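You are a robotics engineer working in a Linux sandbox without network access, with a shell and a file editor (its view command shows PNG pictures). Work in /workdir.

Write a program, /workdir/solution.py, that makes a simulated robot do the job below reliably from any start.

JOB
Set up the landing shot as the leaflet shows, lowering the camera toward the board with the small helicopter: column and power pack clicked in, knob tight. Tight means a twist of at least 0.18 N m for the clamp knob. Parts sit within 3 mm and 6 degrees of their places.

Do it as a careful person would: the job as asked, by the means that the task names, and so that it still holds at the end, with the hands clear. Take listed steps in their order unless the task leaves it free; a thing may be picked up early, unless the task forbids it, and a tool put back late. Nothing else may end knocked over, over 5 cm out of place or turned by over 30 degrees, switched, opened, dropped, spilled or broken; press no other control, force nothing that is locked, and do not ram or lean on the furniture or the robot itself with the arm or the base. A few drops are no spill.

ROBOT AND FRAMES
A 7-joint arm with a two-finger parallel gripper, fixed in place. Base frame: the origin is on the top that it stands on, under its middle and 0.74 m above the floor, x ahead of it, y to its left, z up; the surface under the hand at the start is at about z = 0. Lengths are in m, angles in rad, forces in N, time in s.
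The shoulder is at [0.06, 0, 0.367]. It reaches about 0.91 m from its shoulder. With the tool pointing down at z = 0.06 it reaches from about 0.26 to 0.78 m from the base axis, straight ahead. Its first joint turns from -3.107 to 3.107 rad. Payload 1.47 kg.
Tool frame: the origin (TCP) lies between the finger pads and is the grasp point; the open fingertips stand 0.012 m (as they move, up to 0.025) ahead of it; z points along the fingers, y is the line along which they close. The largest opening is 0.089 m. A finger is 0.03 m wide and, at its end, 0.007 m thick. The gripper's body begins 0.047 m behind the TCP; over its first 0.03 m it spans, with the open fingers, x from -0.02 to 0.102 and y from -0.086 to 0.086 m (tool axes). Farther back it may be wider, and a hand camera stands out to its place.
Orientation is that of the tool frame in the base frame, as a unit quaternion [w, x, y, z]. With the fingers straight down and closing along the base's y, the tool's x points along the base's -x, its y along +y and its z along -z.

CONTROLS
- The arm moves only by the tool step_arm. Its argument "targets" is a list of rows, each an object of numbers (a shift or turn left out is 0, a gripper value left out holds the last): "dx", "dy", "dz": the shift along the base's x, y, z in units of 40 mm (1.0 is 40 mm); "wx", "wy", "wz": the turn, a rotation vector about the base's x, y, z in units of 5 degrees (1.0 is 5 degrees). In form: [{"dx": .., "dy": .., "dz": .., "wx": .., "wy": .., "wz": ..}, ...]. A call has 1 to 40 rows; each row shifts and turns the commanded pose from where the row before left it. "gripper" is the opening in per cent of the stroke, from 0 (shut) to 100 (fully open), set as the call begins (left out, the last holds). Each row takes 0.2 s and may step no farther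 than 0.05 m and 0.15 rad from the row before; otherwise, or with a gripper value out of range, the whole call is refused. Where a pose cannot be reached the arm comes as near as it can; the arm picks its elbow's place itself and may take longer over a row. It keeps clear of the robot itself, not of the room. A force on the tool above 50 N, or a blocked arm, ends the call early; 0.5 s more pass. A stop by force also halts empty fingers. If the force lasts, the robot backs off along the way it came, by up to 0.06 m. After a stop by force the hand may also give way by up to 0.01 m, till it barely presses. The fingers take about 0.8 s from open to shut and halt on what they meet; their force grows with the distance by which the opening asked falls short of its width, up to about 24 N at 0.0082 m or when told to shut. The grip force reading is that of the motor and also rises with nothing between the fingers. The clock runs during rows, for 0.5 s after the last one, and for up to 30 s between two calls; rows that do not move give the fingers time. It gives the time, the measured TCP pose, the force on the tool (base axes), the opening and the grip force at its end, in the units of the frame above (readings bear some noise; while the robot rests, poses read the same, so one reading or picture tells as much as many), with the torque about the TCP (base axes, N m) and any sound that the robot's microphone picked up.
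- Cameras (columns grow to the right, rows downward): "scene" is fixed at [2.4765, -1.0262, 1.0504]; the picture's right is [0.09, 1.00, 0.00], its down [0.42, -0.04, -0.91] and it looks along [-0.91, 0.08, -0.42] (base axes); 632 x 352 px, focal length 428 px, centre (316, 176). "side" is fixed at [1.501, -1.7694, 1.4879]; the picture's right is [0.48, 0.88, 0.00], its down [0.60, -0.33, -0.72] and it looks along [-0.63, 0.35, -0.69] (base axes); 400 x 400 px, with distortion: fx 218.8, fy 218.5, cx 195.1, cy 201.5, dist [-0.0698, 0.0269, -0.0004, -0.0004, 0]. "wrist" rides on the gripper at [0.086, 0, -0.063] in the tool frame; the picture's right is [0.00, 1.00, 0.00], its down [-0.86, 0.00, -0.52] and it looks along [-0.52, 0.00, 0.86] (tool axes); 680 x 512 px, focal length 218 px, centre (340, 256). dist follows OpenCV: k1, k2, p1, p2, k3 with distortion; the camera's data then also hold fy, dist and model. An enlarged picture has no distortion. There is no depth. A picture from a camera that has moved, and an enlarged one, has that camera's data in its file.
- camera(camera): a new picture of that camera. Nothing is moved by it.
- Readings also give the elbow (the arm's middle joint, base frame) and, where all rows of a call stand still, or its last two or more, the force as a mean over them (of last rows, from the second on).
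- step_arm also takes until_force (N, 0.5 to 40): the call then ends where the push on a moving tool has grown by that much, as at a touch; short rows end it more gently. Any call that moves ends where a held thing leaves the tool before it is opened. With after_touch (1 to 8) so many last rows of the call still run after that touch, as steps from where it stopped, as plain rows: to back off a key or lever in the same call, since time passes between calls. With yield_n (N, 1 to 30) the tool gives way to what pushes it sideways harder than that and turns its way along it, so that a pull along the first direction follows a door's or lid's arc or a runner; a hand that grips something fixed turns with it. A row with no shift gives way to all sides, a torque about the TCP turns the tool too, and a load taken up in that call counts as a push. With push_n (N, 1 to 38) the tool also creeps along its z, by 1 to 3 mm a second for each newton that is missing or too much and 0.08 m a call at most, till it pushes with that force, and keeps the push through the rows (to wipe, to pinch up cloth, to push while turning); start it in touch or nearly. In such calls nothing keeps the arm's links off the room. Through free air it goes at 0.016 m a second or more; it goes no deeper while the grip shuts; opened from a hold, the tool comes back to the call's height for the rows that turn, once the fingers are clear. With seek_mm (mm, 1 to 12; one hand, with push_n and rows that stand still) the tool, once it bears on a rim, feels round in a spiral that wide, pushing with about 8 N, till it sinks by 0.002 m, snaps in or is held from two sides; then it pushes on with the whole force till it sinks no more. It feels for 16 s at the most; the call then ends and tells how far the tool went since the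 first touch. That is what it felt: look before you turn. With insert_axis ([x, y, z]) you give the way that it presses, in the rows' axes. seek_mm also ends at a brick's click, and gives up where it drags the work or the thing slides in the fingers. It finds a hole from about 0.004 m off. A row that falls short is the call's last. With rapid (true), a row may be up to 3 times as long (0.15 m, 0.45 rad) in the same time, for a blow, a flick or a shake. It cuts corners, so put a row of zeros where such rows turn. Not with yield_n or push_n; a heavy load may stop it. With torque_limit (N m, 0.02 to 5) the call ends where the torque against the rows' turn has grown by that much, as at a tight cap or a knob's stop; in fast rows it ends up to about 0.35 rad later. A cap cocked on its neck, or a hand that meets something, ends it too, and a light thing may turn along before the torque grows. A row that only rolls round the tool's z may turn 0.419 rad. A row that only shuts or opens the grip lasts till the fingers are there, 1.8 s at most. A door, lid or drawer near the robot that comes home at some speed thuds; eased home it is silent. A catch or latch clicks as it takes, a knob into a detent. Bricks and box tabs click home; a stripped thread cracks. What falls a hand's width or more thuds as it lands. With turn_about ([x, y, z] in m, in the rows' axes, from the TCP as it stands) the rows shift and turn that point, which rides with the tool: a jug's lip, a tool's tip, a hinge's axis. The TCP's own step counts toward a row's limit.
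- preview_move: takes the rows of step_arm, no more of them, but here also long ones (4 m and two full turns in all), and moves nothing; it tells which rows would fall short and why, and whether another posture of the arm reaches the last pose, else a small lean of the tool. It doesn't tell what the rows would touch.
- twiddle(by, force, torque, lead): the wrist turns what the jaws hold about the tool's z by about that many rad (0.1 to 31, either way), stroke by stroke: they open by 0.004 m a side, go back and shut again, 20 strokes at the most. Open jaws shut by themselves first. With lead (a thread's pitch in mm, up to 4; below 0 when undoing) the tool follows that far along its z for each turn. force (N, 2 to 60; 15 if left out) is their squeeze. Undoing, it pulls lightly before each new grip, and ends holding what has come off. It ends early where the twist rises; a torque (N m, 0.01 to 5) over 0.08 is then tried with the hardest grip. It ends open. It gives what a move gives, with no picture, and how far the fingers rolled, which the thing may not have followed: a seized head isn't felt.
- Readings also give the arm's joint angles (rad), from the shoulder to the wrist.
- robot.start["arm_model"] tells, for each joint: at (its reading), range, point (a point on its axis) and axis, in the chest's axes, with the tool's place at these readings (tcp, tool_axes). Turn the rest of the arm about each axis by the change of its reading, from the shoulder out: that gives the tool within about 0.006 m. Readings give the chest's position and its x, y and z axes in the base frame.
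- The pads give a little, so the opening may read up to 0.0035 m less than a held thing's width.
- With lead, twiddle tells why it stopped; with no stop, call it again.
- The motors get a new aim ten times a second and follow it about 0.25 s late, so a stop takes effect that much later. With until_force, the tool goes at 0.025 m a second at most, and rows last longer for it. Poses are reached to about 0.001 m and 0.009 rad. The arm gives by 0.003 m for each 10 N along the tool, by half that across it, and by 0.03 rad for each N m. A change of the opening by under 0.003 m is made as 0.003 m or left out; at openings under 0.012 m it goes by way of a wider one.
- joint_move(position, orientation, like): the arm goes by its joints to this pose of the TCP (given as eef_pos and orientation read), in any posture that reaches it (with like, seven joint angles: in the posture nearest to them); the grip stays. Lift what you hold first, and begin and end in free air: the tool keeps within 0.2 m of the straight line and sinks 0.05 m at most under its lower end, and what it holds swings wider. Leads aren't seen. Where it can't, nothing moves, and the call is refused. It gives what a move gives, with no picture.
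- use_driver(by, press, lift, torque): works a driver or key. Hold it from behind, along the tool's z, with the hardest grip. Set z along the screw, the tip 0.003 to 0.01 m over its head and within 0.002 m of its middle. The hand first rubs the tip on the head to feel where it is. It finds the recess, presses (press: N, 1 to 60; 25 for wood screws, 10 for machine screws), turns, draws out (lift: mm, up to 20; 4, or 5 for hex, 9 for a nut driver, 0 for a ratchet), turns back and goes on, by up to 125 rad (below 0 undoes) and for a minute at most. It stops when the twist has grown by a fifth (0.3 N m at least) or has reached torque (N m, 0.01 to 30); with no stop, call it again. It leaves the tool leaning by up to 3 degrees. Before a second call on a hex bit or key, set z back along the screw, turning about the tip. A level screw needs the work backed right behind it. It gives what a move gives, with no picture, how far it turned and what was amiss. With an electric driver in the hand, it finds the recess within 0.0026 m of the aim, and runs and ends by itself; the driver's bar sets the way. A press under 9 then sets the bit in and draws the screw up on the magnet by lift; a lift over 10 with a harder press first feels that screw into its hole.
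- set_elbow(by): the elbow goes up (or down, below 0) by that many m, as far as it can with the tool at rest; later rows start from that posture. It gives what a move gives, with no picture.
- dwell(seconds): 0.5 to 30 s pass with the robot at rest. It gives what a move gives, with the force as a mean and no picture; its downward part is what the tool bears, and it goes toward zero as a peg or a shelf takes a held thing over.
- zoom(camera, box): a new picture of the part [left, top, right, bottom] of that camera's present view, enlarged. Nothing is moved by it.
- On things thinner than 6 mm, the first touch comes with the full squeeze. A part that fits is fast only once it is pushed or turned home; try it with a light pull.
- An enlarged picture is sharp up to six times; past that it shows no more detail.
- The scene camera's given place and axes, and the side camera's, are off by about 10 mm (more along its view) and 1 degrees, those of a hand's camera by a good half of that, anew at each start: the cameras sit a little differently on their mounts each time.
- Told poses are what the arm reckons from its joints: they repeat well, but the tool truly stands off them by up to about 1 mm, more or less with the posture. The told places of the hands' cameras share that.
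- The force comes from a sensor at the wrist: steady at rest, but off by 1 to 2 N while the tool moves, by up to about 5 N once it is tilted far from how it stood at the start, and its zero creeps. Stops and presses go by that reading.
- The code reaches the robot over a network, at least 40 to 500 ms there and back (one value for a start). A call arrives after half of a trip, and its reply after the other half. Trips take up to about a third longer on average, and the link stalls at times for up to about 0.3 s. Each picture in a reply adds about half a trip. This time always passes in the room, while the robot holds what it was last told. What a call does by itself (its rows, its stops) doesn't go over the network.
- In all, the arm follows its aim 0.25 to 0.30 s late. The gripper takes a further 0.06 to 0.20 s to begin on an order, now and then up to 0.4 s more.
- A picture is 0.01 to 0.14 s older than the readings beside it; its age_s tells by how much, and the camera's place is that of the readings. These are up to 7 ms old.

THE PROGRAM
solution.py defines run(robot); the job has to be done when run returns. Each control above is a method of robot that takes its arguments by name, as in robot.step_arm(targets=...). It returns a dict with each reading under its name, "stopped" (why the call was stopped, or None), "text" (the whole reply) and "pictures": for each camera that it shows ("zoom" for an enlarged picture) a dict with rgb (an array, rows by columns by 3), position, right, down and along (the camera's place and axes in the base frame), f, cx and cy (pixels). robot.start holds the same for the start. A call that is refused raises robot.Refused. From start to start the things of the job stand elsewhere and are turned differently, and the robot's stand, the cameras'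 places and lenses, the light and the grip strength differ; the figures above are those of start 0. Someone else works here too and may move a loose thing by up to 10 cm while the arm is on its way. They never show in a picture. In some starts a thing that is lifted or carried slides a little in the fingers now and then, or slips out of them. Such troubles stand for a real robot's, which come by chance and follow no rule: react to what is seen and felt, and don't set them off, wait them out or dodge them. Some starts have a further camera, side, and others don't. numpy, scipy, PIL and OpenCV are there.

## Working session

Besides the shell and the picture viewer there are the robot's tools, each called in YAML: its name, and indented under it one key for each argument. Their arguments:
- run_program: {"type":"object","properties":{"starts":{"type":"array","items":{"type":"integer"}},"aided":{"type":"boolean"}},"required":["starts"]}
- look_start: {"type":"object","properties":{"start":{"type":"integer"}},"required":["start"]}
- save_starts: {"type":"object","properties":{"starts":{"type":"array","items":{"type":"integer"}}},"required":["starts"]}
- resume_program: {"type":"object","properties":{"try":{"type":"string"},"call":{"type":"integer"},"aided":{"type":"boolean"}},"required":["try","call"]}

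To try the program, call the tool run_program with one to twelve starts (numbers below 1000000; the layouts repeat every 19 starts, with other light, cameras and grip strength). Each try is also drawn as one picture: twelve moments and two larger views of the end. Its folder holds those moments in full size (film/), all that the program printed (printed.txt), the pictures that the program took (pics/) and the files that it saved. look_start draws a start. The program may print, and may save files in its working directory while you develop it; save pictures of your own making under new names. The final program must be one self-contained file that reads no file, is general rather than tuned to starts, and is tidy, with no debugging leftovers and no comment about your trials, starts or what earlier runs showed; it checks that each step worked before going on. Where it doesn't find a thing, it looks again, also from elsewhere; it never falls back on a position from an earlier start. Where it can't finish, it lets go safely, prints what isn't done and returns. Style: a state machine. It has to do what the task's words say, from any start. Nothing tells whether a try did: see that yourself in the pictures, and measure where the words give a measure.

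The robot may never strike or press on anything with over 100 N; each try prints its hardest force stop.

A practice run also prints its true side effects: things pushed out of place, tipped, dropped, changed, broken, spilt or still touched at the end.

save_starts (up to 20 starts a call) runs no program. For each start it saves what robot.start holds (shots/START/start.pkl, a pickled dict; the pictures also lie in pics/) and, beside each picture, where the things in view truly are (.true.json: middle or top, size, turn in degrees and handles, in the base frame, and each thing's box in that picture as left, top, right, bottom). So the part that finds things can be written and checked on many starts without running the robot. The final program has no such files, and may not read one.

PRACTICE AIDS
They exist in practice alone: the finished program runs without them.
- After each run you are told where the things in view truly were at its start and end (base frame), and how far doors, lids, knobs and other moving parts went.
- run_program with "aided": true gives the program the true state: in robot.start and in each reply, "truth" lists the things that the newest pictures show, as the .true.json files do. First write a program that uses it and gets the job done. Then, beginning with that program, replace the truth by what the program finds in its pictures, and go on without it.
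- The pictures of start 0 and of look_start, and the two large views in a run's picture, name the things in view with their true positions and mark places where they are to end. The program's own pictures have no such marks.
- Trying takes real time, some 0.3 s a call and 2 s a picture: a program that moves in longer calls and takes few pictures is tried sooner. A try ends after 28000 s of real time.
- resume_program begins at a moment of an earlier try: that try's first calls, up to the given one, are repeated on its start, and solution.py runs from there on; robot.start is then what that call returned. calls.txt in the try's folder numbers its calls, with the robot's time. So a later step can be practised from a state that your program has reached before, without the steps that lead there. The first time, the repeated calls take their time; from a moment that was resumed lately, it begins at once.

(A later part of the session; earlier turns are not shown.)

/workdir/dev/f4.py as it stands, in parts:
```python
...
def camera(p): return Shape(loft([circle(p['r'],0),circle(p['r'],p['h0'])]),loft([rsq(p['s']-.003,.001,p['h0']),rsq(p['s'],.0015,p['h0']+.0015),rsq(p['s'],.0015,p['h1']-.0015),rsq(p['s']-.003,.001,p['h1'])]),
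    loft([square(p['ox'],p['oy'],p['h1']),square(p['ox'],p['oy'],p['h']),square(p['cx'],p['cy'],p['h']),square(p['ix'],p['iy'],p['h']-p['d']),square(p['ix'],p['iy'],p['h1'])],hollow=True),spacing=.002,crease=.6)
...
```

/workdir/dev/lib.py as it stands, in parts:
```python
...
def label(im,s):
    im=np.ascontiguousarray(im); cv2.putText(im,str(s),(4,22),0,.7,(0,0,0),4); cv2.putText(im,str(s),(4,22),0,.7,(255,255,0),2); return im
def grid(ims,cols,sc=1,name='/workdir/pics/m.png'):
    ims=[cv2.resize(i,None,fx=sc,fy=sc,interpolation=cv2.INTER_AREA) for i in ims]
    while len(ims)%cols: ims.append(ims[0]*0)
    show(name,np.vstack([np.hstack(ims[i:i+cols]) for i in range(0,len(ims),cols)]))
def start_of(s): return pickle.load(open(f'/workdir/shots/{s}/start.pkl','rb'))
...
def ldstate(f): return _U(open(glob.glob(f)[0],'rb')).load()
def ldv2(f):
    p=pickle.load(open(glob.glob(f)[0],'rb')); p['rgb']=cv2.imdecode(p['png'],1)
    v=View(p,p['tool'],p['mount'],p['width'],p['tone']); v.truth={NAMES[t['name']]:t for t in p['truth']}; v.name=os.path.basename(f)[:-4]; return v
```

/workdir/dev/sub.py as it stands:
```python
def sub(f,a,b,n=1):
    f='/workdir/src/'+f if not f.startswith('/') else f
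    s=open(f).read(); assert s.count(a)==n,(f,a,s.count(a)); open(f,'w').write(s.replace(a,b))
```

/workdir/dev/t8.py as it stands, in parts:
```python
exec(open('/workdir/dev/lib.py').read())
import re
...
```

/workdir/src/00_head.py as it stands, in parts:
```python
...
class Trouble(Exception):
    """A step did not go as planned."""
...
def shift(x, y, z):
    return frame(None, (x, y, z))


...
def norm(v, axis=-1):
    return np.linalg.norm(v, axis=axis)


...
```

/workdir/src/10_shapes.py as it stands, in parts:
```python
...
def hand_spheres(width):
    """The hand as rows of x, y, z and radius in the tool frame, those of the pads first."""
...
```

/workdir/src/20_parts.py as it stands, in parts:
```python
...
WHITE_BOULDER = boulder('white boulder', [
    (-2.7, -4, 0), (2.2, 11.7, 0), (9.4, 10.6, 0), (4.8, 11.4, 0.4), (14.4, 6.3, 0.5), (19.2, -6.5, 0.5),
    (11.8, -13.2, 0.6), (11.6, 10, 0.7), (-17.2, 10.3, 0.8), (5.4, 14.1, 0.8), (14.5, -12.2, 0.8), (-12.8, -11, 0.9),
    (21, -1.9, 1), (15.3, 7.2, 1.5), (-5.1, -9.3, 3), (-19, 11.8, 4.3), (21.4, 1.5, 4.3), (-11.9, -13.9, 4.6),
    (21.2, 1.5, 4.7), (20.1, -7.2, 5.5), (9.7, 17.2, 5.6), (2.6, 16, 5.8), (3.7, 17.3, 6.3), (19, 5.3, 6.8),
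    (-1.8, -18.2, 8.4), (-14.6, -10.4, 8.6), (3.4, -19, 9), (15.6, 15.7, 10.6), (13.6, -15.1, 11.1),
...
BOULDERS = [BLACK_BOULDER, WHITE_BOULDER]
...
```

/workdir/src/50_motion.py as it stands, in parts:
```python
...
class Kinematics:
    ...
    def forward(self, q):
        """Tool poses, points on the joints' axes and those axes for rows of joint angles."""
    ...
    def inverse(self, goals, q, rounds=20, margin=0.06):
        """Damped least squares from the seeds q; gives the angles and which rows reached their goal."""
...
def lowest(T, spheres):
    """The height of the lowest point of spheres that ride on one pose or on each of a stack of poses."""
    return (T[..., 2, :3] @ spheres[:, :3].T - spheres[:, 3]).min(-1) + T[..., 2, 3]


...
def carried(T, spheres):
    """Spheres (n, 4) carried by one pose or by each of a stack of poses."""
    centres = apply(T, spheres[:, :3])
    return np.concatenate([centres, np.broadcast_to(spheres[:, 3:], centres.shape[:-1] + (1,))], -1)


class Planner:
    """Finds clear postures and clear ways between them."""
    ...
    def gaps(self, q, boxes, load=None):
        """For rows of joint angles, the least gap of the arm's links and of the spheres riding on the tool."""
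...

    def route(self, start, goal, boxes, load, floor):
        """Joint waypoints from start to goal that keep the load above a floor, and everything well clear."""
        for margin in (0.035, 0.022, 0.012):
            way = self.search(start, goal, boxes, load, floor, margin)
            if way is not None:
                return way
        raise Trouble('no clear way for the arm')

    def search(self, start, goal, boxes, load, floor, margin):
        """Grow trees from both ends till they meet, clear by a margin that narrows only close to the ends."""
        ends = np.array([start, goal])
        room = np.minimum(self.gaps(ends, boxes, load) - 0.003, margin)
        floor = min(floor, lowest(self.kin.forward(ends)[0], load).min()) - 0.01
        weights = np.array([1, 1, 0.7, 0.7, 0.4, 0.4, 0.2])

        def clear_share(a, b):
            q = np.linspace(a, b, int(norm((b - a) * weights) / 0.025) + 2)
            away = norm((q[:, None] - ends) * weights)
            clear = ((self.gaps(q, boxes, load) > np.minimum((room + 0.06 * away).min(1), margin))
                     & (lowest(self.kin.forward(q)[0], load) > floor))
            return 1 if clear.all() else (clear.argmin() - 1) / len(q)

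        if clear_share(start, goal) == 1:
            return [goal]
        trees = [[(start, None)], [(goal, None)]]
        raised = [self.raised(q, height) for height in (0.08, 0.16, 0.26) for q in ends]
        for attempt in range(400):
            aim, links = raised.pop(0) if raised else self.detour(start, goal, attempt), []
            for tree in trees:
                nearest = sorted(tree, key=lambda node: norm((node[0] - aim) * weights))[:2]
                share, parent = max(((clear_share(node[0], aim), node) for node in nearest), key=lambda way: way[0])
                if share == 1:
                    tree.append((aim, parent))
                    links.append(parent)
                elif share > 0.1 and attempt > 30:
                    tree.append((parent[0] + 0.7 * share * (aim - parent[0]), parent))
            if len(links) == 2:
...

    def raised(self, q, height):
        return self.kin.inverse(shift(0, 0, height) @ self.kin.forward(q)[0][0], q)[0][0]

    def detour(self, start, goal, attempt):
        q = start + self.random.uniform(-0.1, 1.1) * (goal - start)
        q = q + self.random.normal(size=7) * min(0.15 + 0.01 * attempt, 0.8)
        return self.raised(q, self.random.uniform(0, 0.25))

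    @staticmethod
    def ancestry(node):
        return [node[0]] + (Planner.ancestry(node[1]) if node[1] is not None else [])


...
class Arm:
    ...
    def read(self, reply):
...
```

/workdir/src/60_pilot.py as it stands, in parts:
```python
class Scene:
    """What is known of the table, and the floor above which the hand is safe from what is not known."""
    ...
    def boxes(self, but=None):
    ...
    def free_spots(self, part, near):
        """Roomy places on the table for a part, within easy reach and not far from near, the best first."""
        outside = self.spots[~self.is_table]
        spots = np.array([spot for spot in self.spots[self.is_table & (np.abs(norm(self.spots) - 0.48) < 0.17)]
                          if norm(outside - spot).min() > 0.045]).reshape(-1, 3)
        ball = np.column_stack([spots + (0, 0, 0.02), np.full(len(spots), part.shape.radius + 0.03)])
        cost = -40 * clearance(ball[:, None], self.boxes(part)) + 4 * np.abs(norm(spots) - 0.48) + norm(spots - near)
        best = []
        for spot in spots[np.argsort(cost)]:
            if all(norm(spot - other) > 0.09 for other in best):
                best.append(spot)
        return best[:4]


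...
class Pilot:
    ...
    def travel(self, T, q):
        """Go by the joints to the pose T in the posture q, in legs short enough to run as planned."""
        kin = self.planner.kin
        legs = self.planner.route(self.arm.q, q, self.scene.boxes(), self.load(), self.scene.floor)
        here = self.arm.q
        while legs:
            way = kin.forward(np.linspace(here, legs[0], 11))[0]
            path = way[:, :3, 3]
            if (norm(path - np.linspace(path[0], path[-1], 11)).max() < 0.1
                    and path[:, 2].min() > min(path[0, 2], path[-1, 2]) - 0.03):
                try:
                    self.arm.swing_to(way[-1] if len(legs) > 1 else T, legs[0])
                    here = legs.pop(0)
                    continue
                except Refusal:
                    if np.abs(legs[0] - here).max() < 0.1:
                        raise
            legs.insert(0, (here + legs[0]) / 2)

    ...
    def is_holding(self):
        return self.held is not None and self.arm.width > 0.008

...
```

```bash
cd /workdir && awk '/== pick_camera/,0' runs/030_start15/trace.txt | grep -E "locate|TROUBLE" | cut -c1-130 | head -14; cat > /tmp/a.py <<'E'
exec(open('dev/lib.py').read())
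fs=['030_start18/v060*.jpg','030_start18/v063*.jpg','030_start18/v068*.jpg','030_start18/v070*.jpg']
c=sorted(glob.glob('runs/030_start15/v*camera.pkl')); fs+=[x[5:].replace('.pkl','.jpg') for x in (c[4],c[7],c[9],c[11],c[-1])]
ims=[]
for f in fs:
    g=glob.glob('runs/'+f)
    if not g: g=glob.glob('runs/'+f.replace('.jpg','.pkl'))
    im=cv2.imread(g[0])[...,::-1] if g[0].endswith('jpg') else ldv2(g[0]).rgb
    ims.append(label(cv2.resize(im,(520,392)),f))
grid(ims,3)
E
python /tmp/a.py
```

```text
  locate v098_pick_camera camera 0.67 err [-0.1 -0.4  0.2] -179.8
  TROUBLE the arm was stopped: stopped in row 7: the held thing left the tool; the commanded pose is now the measured one
  locate v100_survey_camera camera 0.69 err [-0.9 -1.2  0.7] tilt 89/90
  locate v103_survey_camera camera 0.58 err [-0.4 -0.6 -0. ] tilt 88/90
  locate v105_approach_camera camera 0.61 err [-9.1 21.7  0.5] tilt 88/90
  locate v107_approach_camera camera 0.75 err [ 1.2 -2.2  1.5] tilt 89/90
  locate v109_approach_camera camera 0.62 err [-8.1 22.6  2.3] tilt 89/90
  locate v111_approach_camera camera 0.72 err [-0.1  0.2  1.5] tilt 90/90
  locate v113_approach_camera camera 0.61 err [-8.9 22.3  1.3] tilt 90/90
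  locate v115_approach_camera camera 0.76 err [ 0.8 -1.9  1.3] tilt 90/90
  locate v117_approach_camera camera 0.62 err [-9.3 22.3  1.1] tilt 90/90
  locate v119_approach_camera camera 0.77 err [ 0.3 -2.2  0.7] tilt 90/90
  locate v121_approach_camera camera 0.61 err [-9.6 21.8  0.5] tilt 90/90
  locate v123_approach_camera camera 0.73 err [ 1.  -1.9  1.1] tilt 90/90
```

View /workdir/pics/m.png

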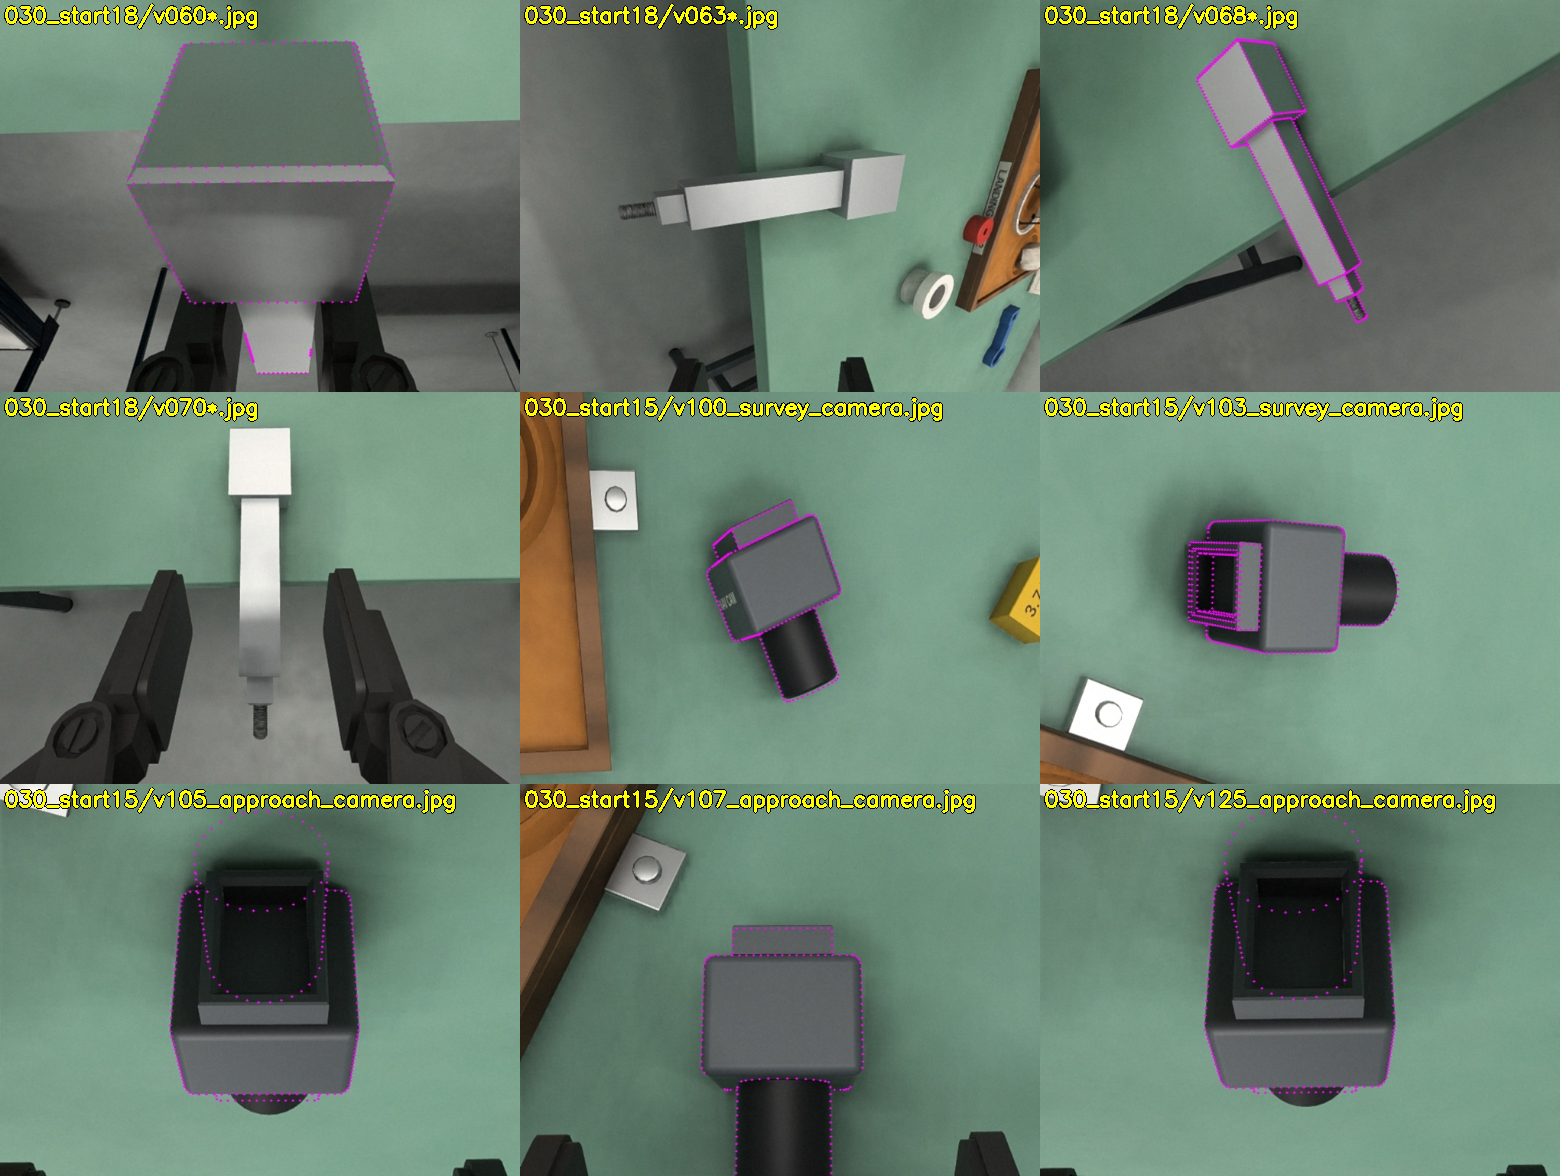

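```bash
cd /workdir && for r in runs/029* runs/030*; do awk -v r=${r#runs/} '/^== /{st=$2} st ~ /pick_.*boulder/ && /gripper.: 0.0/{w=$NF; for(i=1;i<=NF;i++) if($i=="w") w=$(i+1); printf "\n%s %s w=%s", r, substr(st,6,5), w} st ~ /(carry|align|set_down)_.*boulder/ && /held/ && /change/ {match($0,/change \[[^]]*\] \[[^]]*\]/); s=substr($0,RSTART+7,RLENGTH-7); sub(/^\[[^]]*\] /,"",s); gsub(/ +/," ",s); printf " %s", s} st ~ /carry_.*boulder/ && /swing/{match($0,/\[[^]]*\]/); split(substr($0,RSTART+1,RLENGTH-2),a," "); printf " z%d", a[3]} /TROUBLE/ && st ~ /(carry|pick).*boulder/{printf " DROP"}' $r/trace.txt; done | cut -c1-150
```

```text
029_start10 black w=32.3 [ 0. 0. -0.1] z124 [-0. 0.3 0.5] [-0. -0.1 -0.3]
029_start10 white w=44.5 [-0.1 -1.3 0.2] z110 z122 z133 z122 [12.1 -6.1 7. ] [-0. 0.1 0.3]
029_start10 white w=42.8 [ 1.6 1.8 -0.5] z123 [-0. 0.1 -0.3] [0.2 0.1 0.3]
029_start11 black w=36.8 [-0. 0.3 -0.6] z200 z120 [-0.1 -0.1 0.1] [ 0. 0.1 -0.1]
029_start11 white w=36.0 [-0.2 0.2 0.6] z123 [ 0.1 0. -0. ] [-1.7 -4.1 -0.6] [-0.1 -0.1 0.1]
029_start12 black w=32.4 [-0.1 0.1 1.9] z188 z123 [ 0. 0.1 -0.6] [ 0. 0. -0.]
029_start12 white w=35.3 [-0.1 0.1 1.3] z191 z123 [0.1 0. 0. ] [-0. -0. 0.1]
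029_start13 black w=32.4 [-0.2 0.6 -0.1] z124 [0.2 0.2 0.4] [-0.1 -0.1 -0.3]
029_start13 white w=44.4 [-0.8 0.7 0.7] z245 z147 z116 [-0.2 0. -0.1]
029_start13 white w=43.2 [ 2.7 0.4 -0.3] z309 z546 z269 z122 [-0.3 0. 2.3] [ 6.9 6.7 -3.4] [ 0.1 0.1 -0. ]
029_start9 black w=32.8 [-0.1 0.3 0.5] z123 [-0. -0. -0.2] [ 0.1 -0.5 -0.3]
029_start9 white w=43.6 [-0.2 0.2 -0.4] z201 z122 [ 0.1 -0.1 -0.1] [-0.1 -0.1 0.1]
030_start0 black w=32.4 [ 0. -0.3 0.1] z205 z191 z202 z208 z191 z126 [0. 0. 0.] [ 0. -0.1 -0. ]
030_start0 white w=44.4 [ 0.1 -0.1 0.1] z279 z322 z310 z123 [-0.1 -0. 0. ] [-0.1 0. 0. ]
030_start1 black w=32.8 [-0.2 -0. 1.5] z123 [ 0. -0.1 -0.2] [0. 0. 0.]
030_start1 white w=43.1 [ 3.5 1.5 -0.9] z201 z123 [ 0.2 -0.1 0. ] [0. 0.1 0.2]
030_start11 black w=36.4 [ 0. 0.3 -0.6] z200 z120 [-0.1 -0. -0. ] [ 0. 0.1 -0.1]
030_start11 white w=36.0 [-0.1 0.3 0.6] z123 [0. 0. 0.] [0. 0. 0.2]
030_start14 black w=34.4 [-0.3 -0.1 -0.5] z126 [0.2 0. 0.5] [-0.1 -0. -0.2]
030_start14 white w=44.4 [ 0.4 -0.4 0.1] z184 DROP
030_start14 white w=44.8 [-2. -0.7 -0.1] z199 z139 z191 z118 [-0.2 0.4 -0.2]
030_start14 white w=40.5 [ 1.1 2.5 -1.3] z198 z123 [ 0.1 -0.2 0. ]
030_start14 white w=39.6 [0. 0.8 1.4] z199 z125 [ 0. -0.2 0. ]
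030_start14 white w=40.0 [-0.2 0.1 0.6] z201 z119 [-0. -0.1 0. ]
030_start14 white w=45.2 [-0.6 -0.4 -0.2] z202 z119 [-1.7 0.2 -0.5]
030_start14 white w=43.3 [ 0.3 -0.1 -1.4] z122 [-0. -0. -0.1] [0. 2.2 1.2] [ 0. 0.1 -0. ]
030_start15 black w=42.9 [ 0. 0.1 -0.5] z182 z213 z229 z223 z195 z120 [ 0.1 -0.1 -0.1] [ 0. 0.1 -0.2]
030_start15 white w=43.6 [-2.5 5.3 -1.2] z194 z122 [0.2 0.2 0.3] [-0.1 -0.1 -0.2]
030_start15 white w=42.9 [2.8 1.9 0.2] z125 [-0. 0. -0.2] [0.1 0.1 0.1]
030_start16 black w=32.4 [-0.3 0.1 2.2] z123 [ 0. -0. -0.1] [-0. 0. 0.]
030_start16 black w=32.4 [-0.1 0.1 2. ] z123 [-0. 0. -0.1] [-0. 0. -0.]
030_start16 white w=44.3 [ 0.3 0. -0.1] z191 z121 [-0.1 0. 0.1] [ 0.1 -0.1 -0.2]
030_start17 black w=34.0 [-0.1 0.1 -0.2] z123 [ 0.1 -0.1 0.3] [-0.1 0. -0.3]
030_start17 white w=44.6 [0.3 0. 0.3] z292 z340 z345 DROP
030_start18 black w=32.7 [-0.2 0.5 0.2] z128 z129 z124 [ 0.1 -0. 0.4] [ 0. -0. -0.2]
030_start18 white w=38.3 [1.1 0.5 2.4] z214 z176 z156 z147 z136 z116 [-0.3 -0.2 0.3]
030_start18 white w=43.6 [3. 0.8 1.3] z123 [ 0.1 0. -0.1] [-0. 0. 0.1]
```

```bash
cd /workdir && head -5 runs/030_start0/calls.txt | cut -c1-200; cat > /tmp/a.py <<'E'
import re,glob,numpy as np
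rows=[]
for r in ['030_start0','030_start1','030_start11','030_start14']:
    t={}
    for l in open(f'runs/{r}/calls.txt'):
        m=re.match(r'\s*(\d+)\D+?([\d.]+) s',l)
        if m: t[int(m[1])]=float(m[2])
    prev=None
    for l in open(f'runs/{r}/trace.txt'):
        m=re.match(r'\s+#(\d+) swing \[([^]]*)\] \[([^]]*)\]',l)
        if m:
            n=int(m[1]); p=np.array(m[2].split(),float); q=np.array(m[3].split(','),float)
            if prev and prev[0]==n-1 and n in t and n-1 in t: rows.append((t[n]-t[n-1],np.linalg.norm(p-prev[1]),np.abs(q-prev[2]).max(),np.abs(q-prev[2]).argmax()))
            prev=(n,p,q)
rows.sort(key=lambda r:r[2])
for r in rows[::3]: print(np.round(r,2),end=' ')
E
python /tmp/a.py
```

```text
1 8.6 s camera
2 11.7 s joint_move
3 12.0 s zoom
4 16.8 s joint_move
5 17.1 s zoom
[ 1.   47.5   0.12  5.  ] [ 1.   79.4   0.14  5.  ] [ 1.   72.71  0.15  1.  ] [ 1.2  80.2   0.19  5.  ] [ 1.1 80.   0.2  5. ] [ 1.   79.2   0.21  5.  ] [ 1.1  79.8   0.21  5.  ] [ 1.3  81.11  0.22  5.  ] [ 1.3  80.1   0.22  5.  ] [ 1.1  79.92  0.22  5.  ] [ 1.1  79.9   0.23  5.  ] [ 1.1  80.41  0.23  1.  ] [ 1.1  79.9   0.25  5.  ] [ 1.2  62.69  0.28  2.  ] [ 1.2  80.4   0.31  4.  ] [ 1.2  31.3   0.32  5.  ] [  1.4  159.9    0.33   6.  ] [ 1.3  79.61  0.35  1.  ] [ 1.4  87.29  0.37  4.  ] [ 1.4  90.43  0.48  0.  ] [ 1.5  42.78  0.53  5.  ] [ 1.6  80.5   0.57  0.  ] [  1.8  114.1    0.62   6.  ] [  1.8  226.34   0.63   4.  ] [  1.6  199.21   0.68   5.  ] [  1.6  143.66   0.7    5.  ] [  2.   171.01   0.73   4.  ] [  1.8  162.3    0.74   4.  ] [  1.7  215.1    0.75   4.  ] [ 1.8  96.65  0.76  4.  ] [ 1.8  35.67  0.77  4.  ] [ 1.7  89.88  0.82  3.  ] [  1.8  152.8    0.84   4.  ] [  1.8  296.49   0.86   4.  ] [  2.   293.4    0.88   4.  ] [  1.8  161.9    0.93   4.  ]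 [  1.9  260.3    0.97   5.  ] [  2.1  249.95   1.01   4.  ] [  2.1  189.87   1.03   4.  ] [ 2.3  76.55  1.07  4.  ] [  2.2  303.13   1.1    0.  ] [  2.3  366.63   1.12   6.  ] [  2.3  226.15   1.15   4.  ] [  2.3  218.31   1.18   0.  ] [  2.4  417.91   1.25   3.  ] [  2.3  204.25   1.31   4.  ] [  2.5  119.59   1.42   4.  ] [  2.7  258.67   1.46   4.  ] [  2.7  131.51   1.47   4.  ] [  2.6  229.53   1.54   6.  ] [ 2.8  77.37  1.78  4.  ] [ 3.1 83.7  2.   6. ] [  3.2  341.52   2.09   6.  ] [  3.5  157.57   2.22   6.  ] [  3.4  383.45   2.33   6.  ] [  3.9  186.77   2.72   6.  ] [  4.4  124.13   3.23   6.  ] [  5.3  209.12   3.99   6.  ] [  6.3  353.79   4.71   6.  ] 
```

```bash
cd /workdir && awk '/TROUBLE/,/== approach_helicopter/' runs/030_start14/trace.txt | grep -E "locate.*(survey|choose)|left |placed|== set_down|== align" | cut -c1-120; cat > /tmp/a.py <<'E'
exec(open('dev/lib.py').read())
p=WHITE_BOULDER
for f in sorted(glob.glob('runs/030_start14/s*_set_down_white*.pk')):
    st=ldstate(f); g=st['job']['goal']; h=st['arm']['pose']@st['pilot']['in_hand']
    a=[np.degrees(np.arccos(np.clip(s[2,:3]@g[2,:3],-1,1))) for s in p.stances]
    print(os.path.basename(f),'goal up',g[2,:3].round(2),'nearest stance',np.argmin(a),round(min(a)),'staged',st['job']['stage'] is not None)
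for f in sorted(glob.glob('runs/030_start14/s*_pick_white*.pk')):
    st=ldstate(f); g=st['scene']['parts'][p]
    a=[np.degrees(np.arccos(np.clip(s[2,:3]@g[2,:3],-1,1))) for s in p.stances]
    print(os.path.basename(f),'up',g[2,:3].round(2),'nearest stance',np.argmin(a),round(min(a)),g[:3,3].round(3))
for p in BOULDERS:
  for s in p.stances:
    pts=(p.shape.v-p.balance)@s[:3,:3].T; foot=ConvexHull(pts[pts[:,2]<pts[:,2].min()+.0004,:2],qhull_options='QJ')
    print(p.name,s[2,:3].round(2),'margin',round(-1000*foot.equations[:,2].max(),1),'h',round(-1000*pts[:,2].min(),1))
E
python /tmp/a.py
```

```text
  TROUBLE the arm was stopped: the held thing left the tool; the commanded pose is now the measured one
  locate v039_survey_white-boulder white boulder 0.7 err [0.9 1.3 0.2] tilt 120/125
  locate v042_survey_white-boulder white boulder 0.55 err [0.6 0.7 0.3] tilt 126/125
== set_down_white-boulder t 194.1 call 106 cpu 74
  left -1.4
  locate v050_choose_white-boulder white boulder 0.49 err [-0.1 -1.2  0.3] tilt 123/120
== set_down_white-boulder t 259.1 call 133 cpu 100
  left -1.3
  locate v058_choose_white-boulder white boulder 0.53 err [ 0.7 -1.4  0. ] tilt 121/120
== set_down_white-boulder t 327.0 call 159 cpu 128
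  left -1.8
  locate v066_choose_white-boulder white boulder 0.48 err [ 0.3 -1.1 -0.3] tilt 119/120
== set_down_white-boulder t 394.1 call 185 cpu 155
  left -1.8
  locate v074_choose_white-boulder white boulder 0.34 err [ 0.8 -1.9  0.3] tilt 98/102
== set_down_white-boulder t 457.6 call 211 cpu 180
  left 0.2
  locate v082_choose_white-boulder white boulder 0.6 err [-0.7 -0.5  0.3] 0.2
== align_white-boulder t 519.6 call 238 cpu 202
  left 1.0
  placed white boulder 0.77 off [0.1 0.5 0.5] [ 0.1 -0.   2.2] err [ 0.9 -1.4  0.9] 0.2 tilt 0
s106_set_down_white-boulder.pk goal up [0.06 0.96 0.28] nearest stance 9 23 staged True
s133_set_down_white-boulder.pk goal up [0.06 0.96 0.28] nearest stance 9 23 staged True
s159_set_down_white-boulder.pk goal up [0.06 0.96 0.28] nearest stance 9 23 staged True
s185_set_down_white-boulder.pk goal up [0.06 0.96 0.28] nearest stance 9 23 staged True
s211_set_down_white-boulder.pk goal up [0.08 0.77 0.63] nearest stance 9 0 staged True
s068_pick_white-boulder.pk up [ 0. -0.  1.] nearest stance 0 0 [ 0.17   0.115 -0.   ]
s093_pick_white-boulder.pk up [-0.37  0.71 -0.6 ] nearest stance 7 6 [0.522 0.29  0.042]
s123_pick_white-boulder.pk up [ 0.63  0.57 -0.54] nearest stance 8 6 [ 0.491 -0.044  0.019]
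s149_pick_white-boulder.pk up [ 0.65  0.55 -0.52] nearest stance 8 8 [ 0.492 -0.044  0.019]
s175_pick_white-boulder.pk up [ 0.66  0.56 -0.49] nearest stance 8 9 [ 0.493 -0.038  0.018]
s201_pick_white-boulder.pk up [-0.14  0.98 -0.15] nearest stance 7 27 [ 0.48  -0.056  0.017]
s229_pick_white-boulder.pk up [ 0. -0.  1.] nearest stance 0 0 [ 0.474 -0.065 -0.   ]Traceback (most recent call last):
  File "/tmp/a.py", line 13, in <module>
    pts=(p.shape.v-p.balance)@s[:3,:3].T; foot=ConvexHull(pts[pts[:,2]<pts[:,2].min()+.0004,:2],qhull_options='QJ')
                                               ~~~~~~~~~~^^^^^^^^^^^^^^^^^^^^^^^^^^^^^^^^^^^^^^^^^^^^^^^^^^^^^^^^^^
  File "scipy/spatial/_qhull.pyx", line 2492, in scipy.spatial._qhull.ConvexHull.__init__
  File "scipy/spatial/_qhull.pyx", line 356, in scipy.spatial._qhull._Qhull.__init__
scipy.spatial._qhull.QhullError: QH6214 qhull input error: not enough points(2) to construct initial simplex (need 3)

While executing:  | qhull i QJ
Options selected for Qhull 2020.2.r 2020/08/31:
  run-id 442579  incidence  _maxoutside  0
```

```bash
cd /workdir && cat > /tmp/e.py <<'E'
exec(open('dev/sub.py').read())
# --- table margin
sub('60_pilot.py','''        outside = self.spots[~self.is_table]
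        spots = np.array([spot for spot in self.spots[self.is_table & (np.abs(norm(self.spots) - 0.48) < 0.17)]
                          if norm(outside - spot).min() > 0.045]).reshape(-1, 3)
''','''        outside, edges = self.spots[~self.is_table], ConvexHull(self.spots[self.is_table, :2]).equations
        inland = (self.spots[:, :2] @ edges[:, :2].T + edges[:, 2]).max(1) < -0.04 - norm(part.shape.v - part.balance).max()
        spots = np.array([spot for spot in self.spots[inland & (np.abs(norm(self.spots) - 0.48) < 0.17)]
                          if norm(outside - spot).min() > 0.045]).reshape(-1, 3)
''')
# --- routes
s=open('src/50_motion.py').read()
a=s.index('    def route('); b=s.index('        weights = np.array([1, 1, 0.7')
s=s[:a]+'''    def route(self, start, goal, boxes, load, floor, low):
        """Joint waypoints from start to goal that keep the load above a floor (and if it can be, low),
        and everything well clear."""
        for headroom, margin in [(0.045, 0.03), (0.1, 0.03)] * low + [(1, 0.035), (1, 0.022), (1, 0.012)]:
            way = self.search(start, goal, boxes, load, floor, headroom, margin)
            if way is not None:
                return way
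        raise Trouble('no clear way for the arm')

    def search(self, start, goal, boxes, load, floor, headroom, margin):
        """Grow trees from both ends till they meet, clear by a margin that narrows only close to the ends."""
        ends = np.array([start, goal])
        room = np.minimum(self.gaps(ends, boxes, load) - 0.003, margin)
        heights = lowest(self.kin.forward(ends)[0], load)
        floor, ceiling = min(floor, *heights) - 0.01, max(heights) + headroom
'''+s[b:]
s=s.replace('''            clear = ((self.gaps(q, boxes, load) > np.minimum((room + 0.06 * away).min(1), margin))
                     & (lowest(self.kin.forward(q)[0], load) > floor))
''','''            height = lowest(self.kin.forward(q)[0], load)
            clear = self.gaps(q, boxes, load) > np.minimum((room + 0.06 * away).min(1), margin)
            clear &= (floor < height) & (height < ceiling)
''')
s=s.replace('''        raised = [self.raised(q, height) for height in (0.08, 0.16, 0.26) for q in ends]
        for attempt in range(400):
            aim, links = raised.pop(0) if raised else self.detour(start, goal, attempt), []
''','''        first = [(q, height + rise) for rise in (0.035, 0.08, 0.16, 0.26) for q, height in zip(ends, heights)]
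        for attempt in range(400):
            if first:
                q, height = first.pop(0)
            else:
                q = start + self.random.uniform(-0.1, 1.1) * (goal - start)
                q += self.random.normal(size=7) * min(0.1 + 0.01 * attempt, 0.8)
                height = self.random.uniform(floor + 0.01, min(ceiling, max(heights) + 0.25))
            T = self.kin.forward(q)[0][0]
            aim, links = self.kin.inverse(shift(0, 0, height - lowest(T, load)) @ T, q)[0][0], []
''')
a=s.index('    def raised('); b=s.index('    @staticmethod\n    def ancestry')
s=s[:a]+s[b:]
open('src/50_motion.py','w').write(s)
sub('60_pilot.py','''        legs = self.planner.route(self.arm.q, q, self.scene.boxes(), self.load(), self.scene.floor)
''','''        legs = self.planner.route(self.arm.q, q, self.scene.boxes(), self.load(), self.scene.floor, self.is_holding())
''')
E
python /tmp/e.py; cat > dev/t9.py <<'E'
exec(open('/workdir/dev/lib.py').read())
pl=Planner(start_of(0))
def gap_path(q,w):
    return np.vstack([np.linspace(a,b,20) for a,b in zip([q]+w[:-1],w)])
for r in sys.argv[1:]:
  for d in sorted(glob.glob('runs/'+r+'*')):
    fs=sorted(glob.glob(d+'/s*_*.pk'),key=lambda f:int(os.path.basename(f)[1:].split('_')[0])); out=d[5:]
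    for f,g in zip(fs,fs[1:]):
        if '_carry_' in f and ('_align_' in g or '_set_down' in g):
            a,b=ldstate(f),ldstate(g); sc=Scene(); vars(sc).update(a['scene']); p=a['pilot']['held']
            load=np.vstack([hand_spheres(a['arm']['width']),carried(a['pilot']['in_hand'],p.spheres)])
            o=''
            for low in (False,True):
                t=time.time(); w=pl.route(a['arm']['q'],b['arm']['q'],sc.boxes(),load,.085,low); Q=gap_path(a['arm']['q'],w)
                h=lowest(pl.kin.forward(Q)[0],load); o+=' %d/%d'%(1000*(h.max()-max(h[0],h[-1])),len(w))+('(%ds)'%(time.time()-t) if time.time()-t>1 else '')
            out+=' |'+p.name[:3]+o
    print(out,flush=True)
E
python dev/t9.py 029 030
```

```text
029_start10 |bla 3/1 3/1 |whi 51/2 44/3 |whi 0/1 0/1 |hel 0/1 0/1 |col 159/2 41/3 |bra 34/2 34/2 |kno 0/1 0/1 |kno 34/3 34/3 |lam 34/2 34/2 |cam 34/2 34/2 |pow 80/3 39/3
029_start11 |bla 0/1 0/1 |whi 13/1 13/1 |hel 6/1 6/1 |col 87/3 40/5
029_start12 |bla 36/3 34/2 |whi 22/1 22/1 |hel 4/1 4/1 |col 257/3 34/3 |bra 34/2 34/2 |kno 159/2 43/2 |kno 34/3 34/3 |lam 248/2 34/4 |cam 34/3 34/3 |pow 135/3 35/4
029_start13 |bla 0/1 0/1 |whi 1/2(1s) 15/2(2s) |whi 176/3 37/3(1s) |hel 0/1 0/1 |col 117/2 37/3 |bra 34/2 34/2 |kno 34/2 34/2 |lam 34/3 34/3 |cam 34/2 34/2 |pow 0/1 0/1 |pow 66/2 35/4
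029_start9 |bla 0/1 0/1 |whi 2/1 2/1 |hel 2/1 2/1 |col 80/3 34/3 |bra 126/3 34/4(2s) |kno 34/2 34/2 |lam 34/2 34/2 |cam 34/3 34/3 |pow 159/3 39/4(3s)
030_start0 |bla 35/3 35/3 |whi 152/2 34/4(1s) |hel 0/1 0/1 |col 259/3 24/3 |bra 34/3 34/2 |kno 34/2 34/2 |lam 34/2 34/2 |cam 34/2 34/2 |pow 159/3 35/5
030_start1 |bla 0/1 0/1 |whi 6/1 6/1 |hel 6/1 6/1 |col 79/2 44/4 |bra 34/3 34/2 |kno 142/2 34/3 |lam 34/3 34/3 |cam 34/3 34/3 |pow 159/3(1s) 35/5
030_start11 |bla 0/1 0/1 |whi 13/1 13/1 |hel 3/1 3/1 |col 87/3 39/3 |bra 34/3 34/3 |kno 81/3 34/4(2s) |lam 34/3 34/2 |cam 34/3 34/3 |pow 76/3 42/3
030_start14 |bla 3/1 3/1 |whi 79/3 33/3 |whi 34/2 34/2 |whi 35/3 35/3 |whi 34/3 34/3 |whi 34/2 34/2 |whi 0/1 0/1 |hel 38/2 10/1 |col 159/3 37/4 |bra 34/3 34/3 |kno 34/2 34/2 |lam 34/2 34/2 |cam 34/2 34/2 |pow 35/4 35/3
030_start15 |bla 109/1 43/2 |whi 49/2 34/2 |whi 0/1 0/1 |hel 3/1 3/1 |col 34/3 34/3 |bra 34/2 34/2 |kno 43/2 34/3 |lam 34/2 34/2
030_start16 |bla 1/1 1/1 |bla 0/1 0/1 |whi 14/1 14/1 |hel 157/3 36/3 |col 34/2 34/2 |bra 34/4(2s) 6/2(1s) |kno 69/3 34/4 |lam 34/3 34/3 |cam 34/3 34/3 |pow 80/3 35/3
030_start17 |bla 2/1 2/1
030_start18 |bla 8/1 8/1 |whi 32/2 5/2 |whi 0/1 0/1 |hel 5/1 5/1 |col 159/2 35/3
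```

```bash
cd /workdir; ls; wc -l src/*.py; awk 'length>120 {print FILENAME": "FNR}' src/*.py; cat dev/build.sh dev/mk.sh
```

```text
dev
pics
runs
shots
solution.py
src
start0
    83 src/00_head.py
   165 src/10_shapes.py
   162 src/20_parts.py
   177 src/30_vision.py
   153 src/40_detect.py
   314 src/50_motion.py
   191 src/55_grasp.py
   189 src/60_pilot.py
   111 src/70_spotter.py
   353 src/90_job.py
  1898 total
src/60_pilot.py: 66
src/90_job.py: 139
#!/bin/bash
cd /workdir; cat src/*.py "$@" > solution.py; python -m py_compile solution.py && wc -l solution.py; rm -rf __pycache__
#!/bin/bash
# mk.sh [stop-state|-] [state pickle] [extra.py]
cd /workdir; rm -f /tmp/opt.py; touch /tmp/opt.py
[ -n "$1" ] && [ "$1" != - ] && echo "DEV['stop']='$1'" >> /tmp/opt.py
[ -n "$2" ] && [ "$2" != - ] && python -c "
import base64,zlib,os,sys
f='$2'; print('DEV[\"resume\"]=(%r,%r)'%(os.path.basename(f)[:-3],base64.b64encode(zlib.compress(open(f,'rb').read())).decode()))" >> /tmp/opt.py
dev/build.sh dev/log.py /tmp/opt.py $3
```

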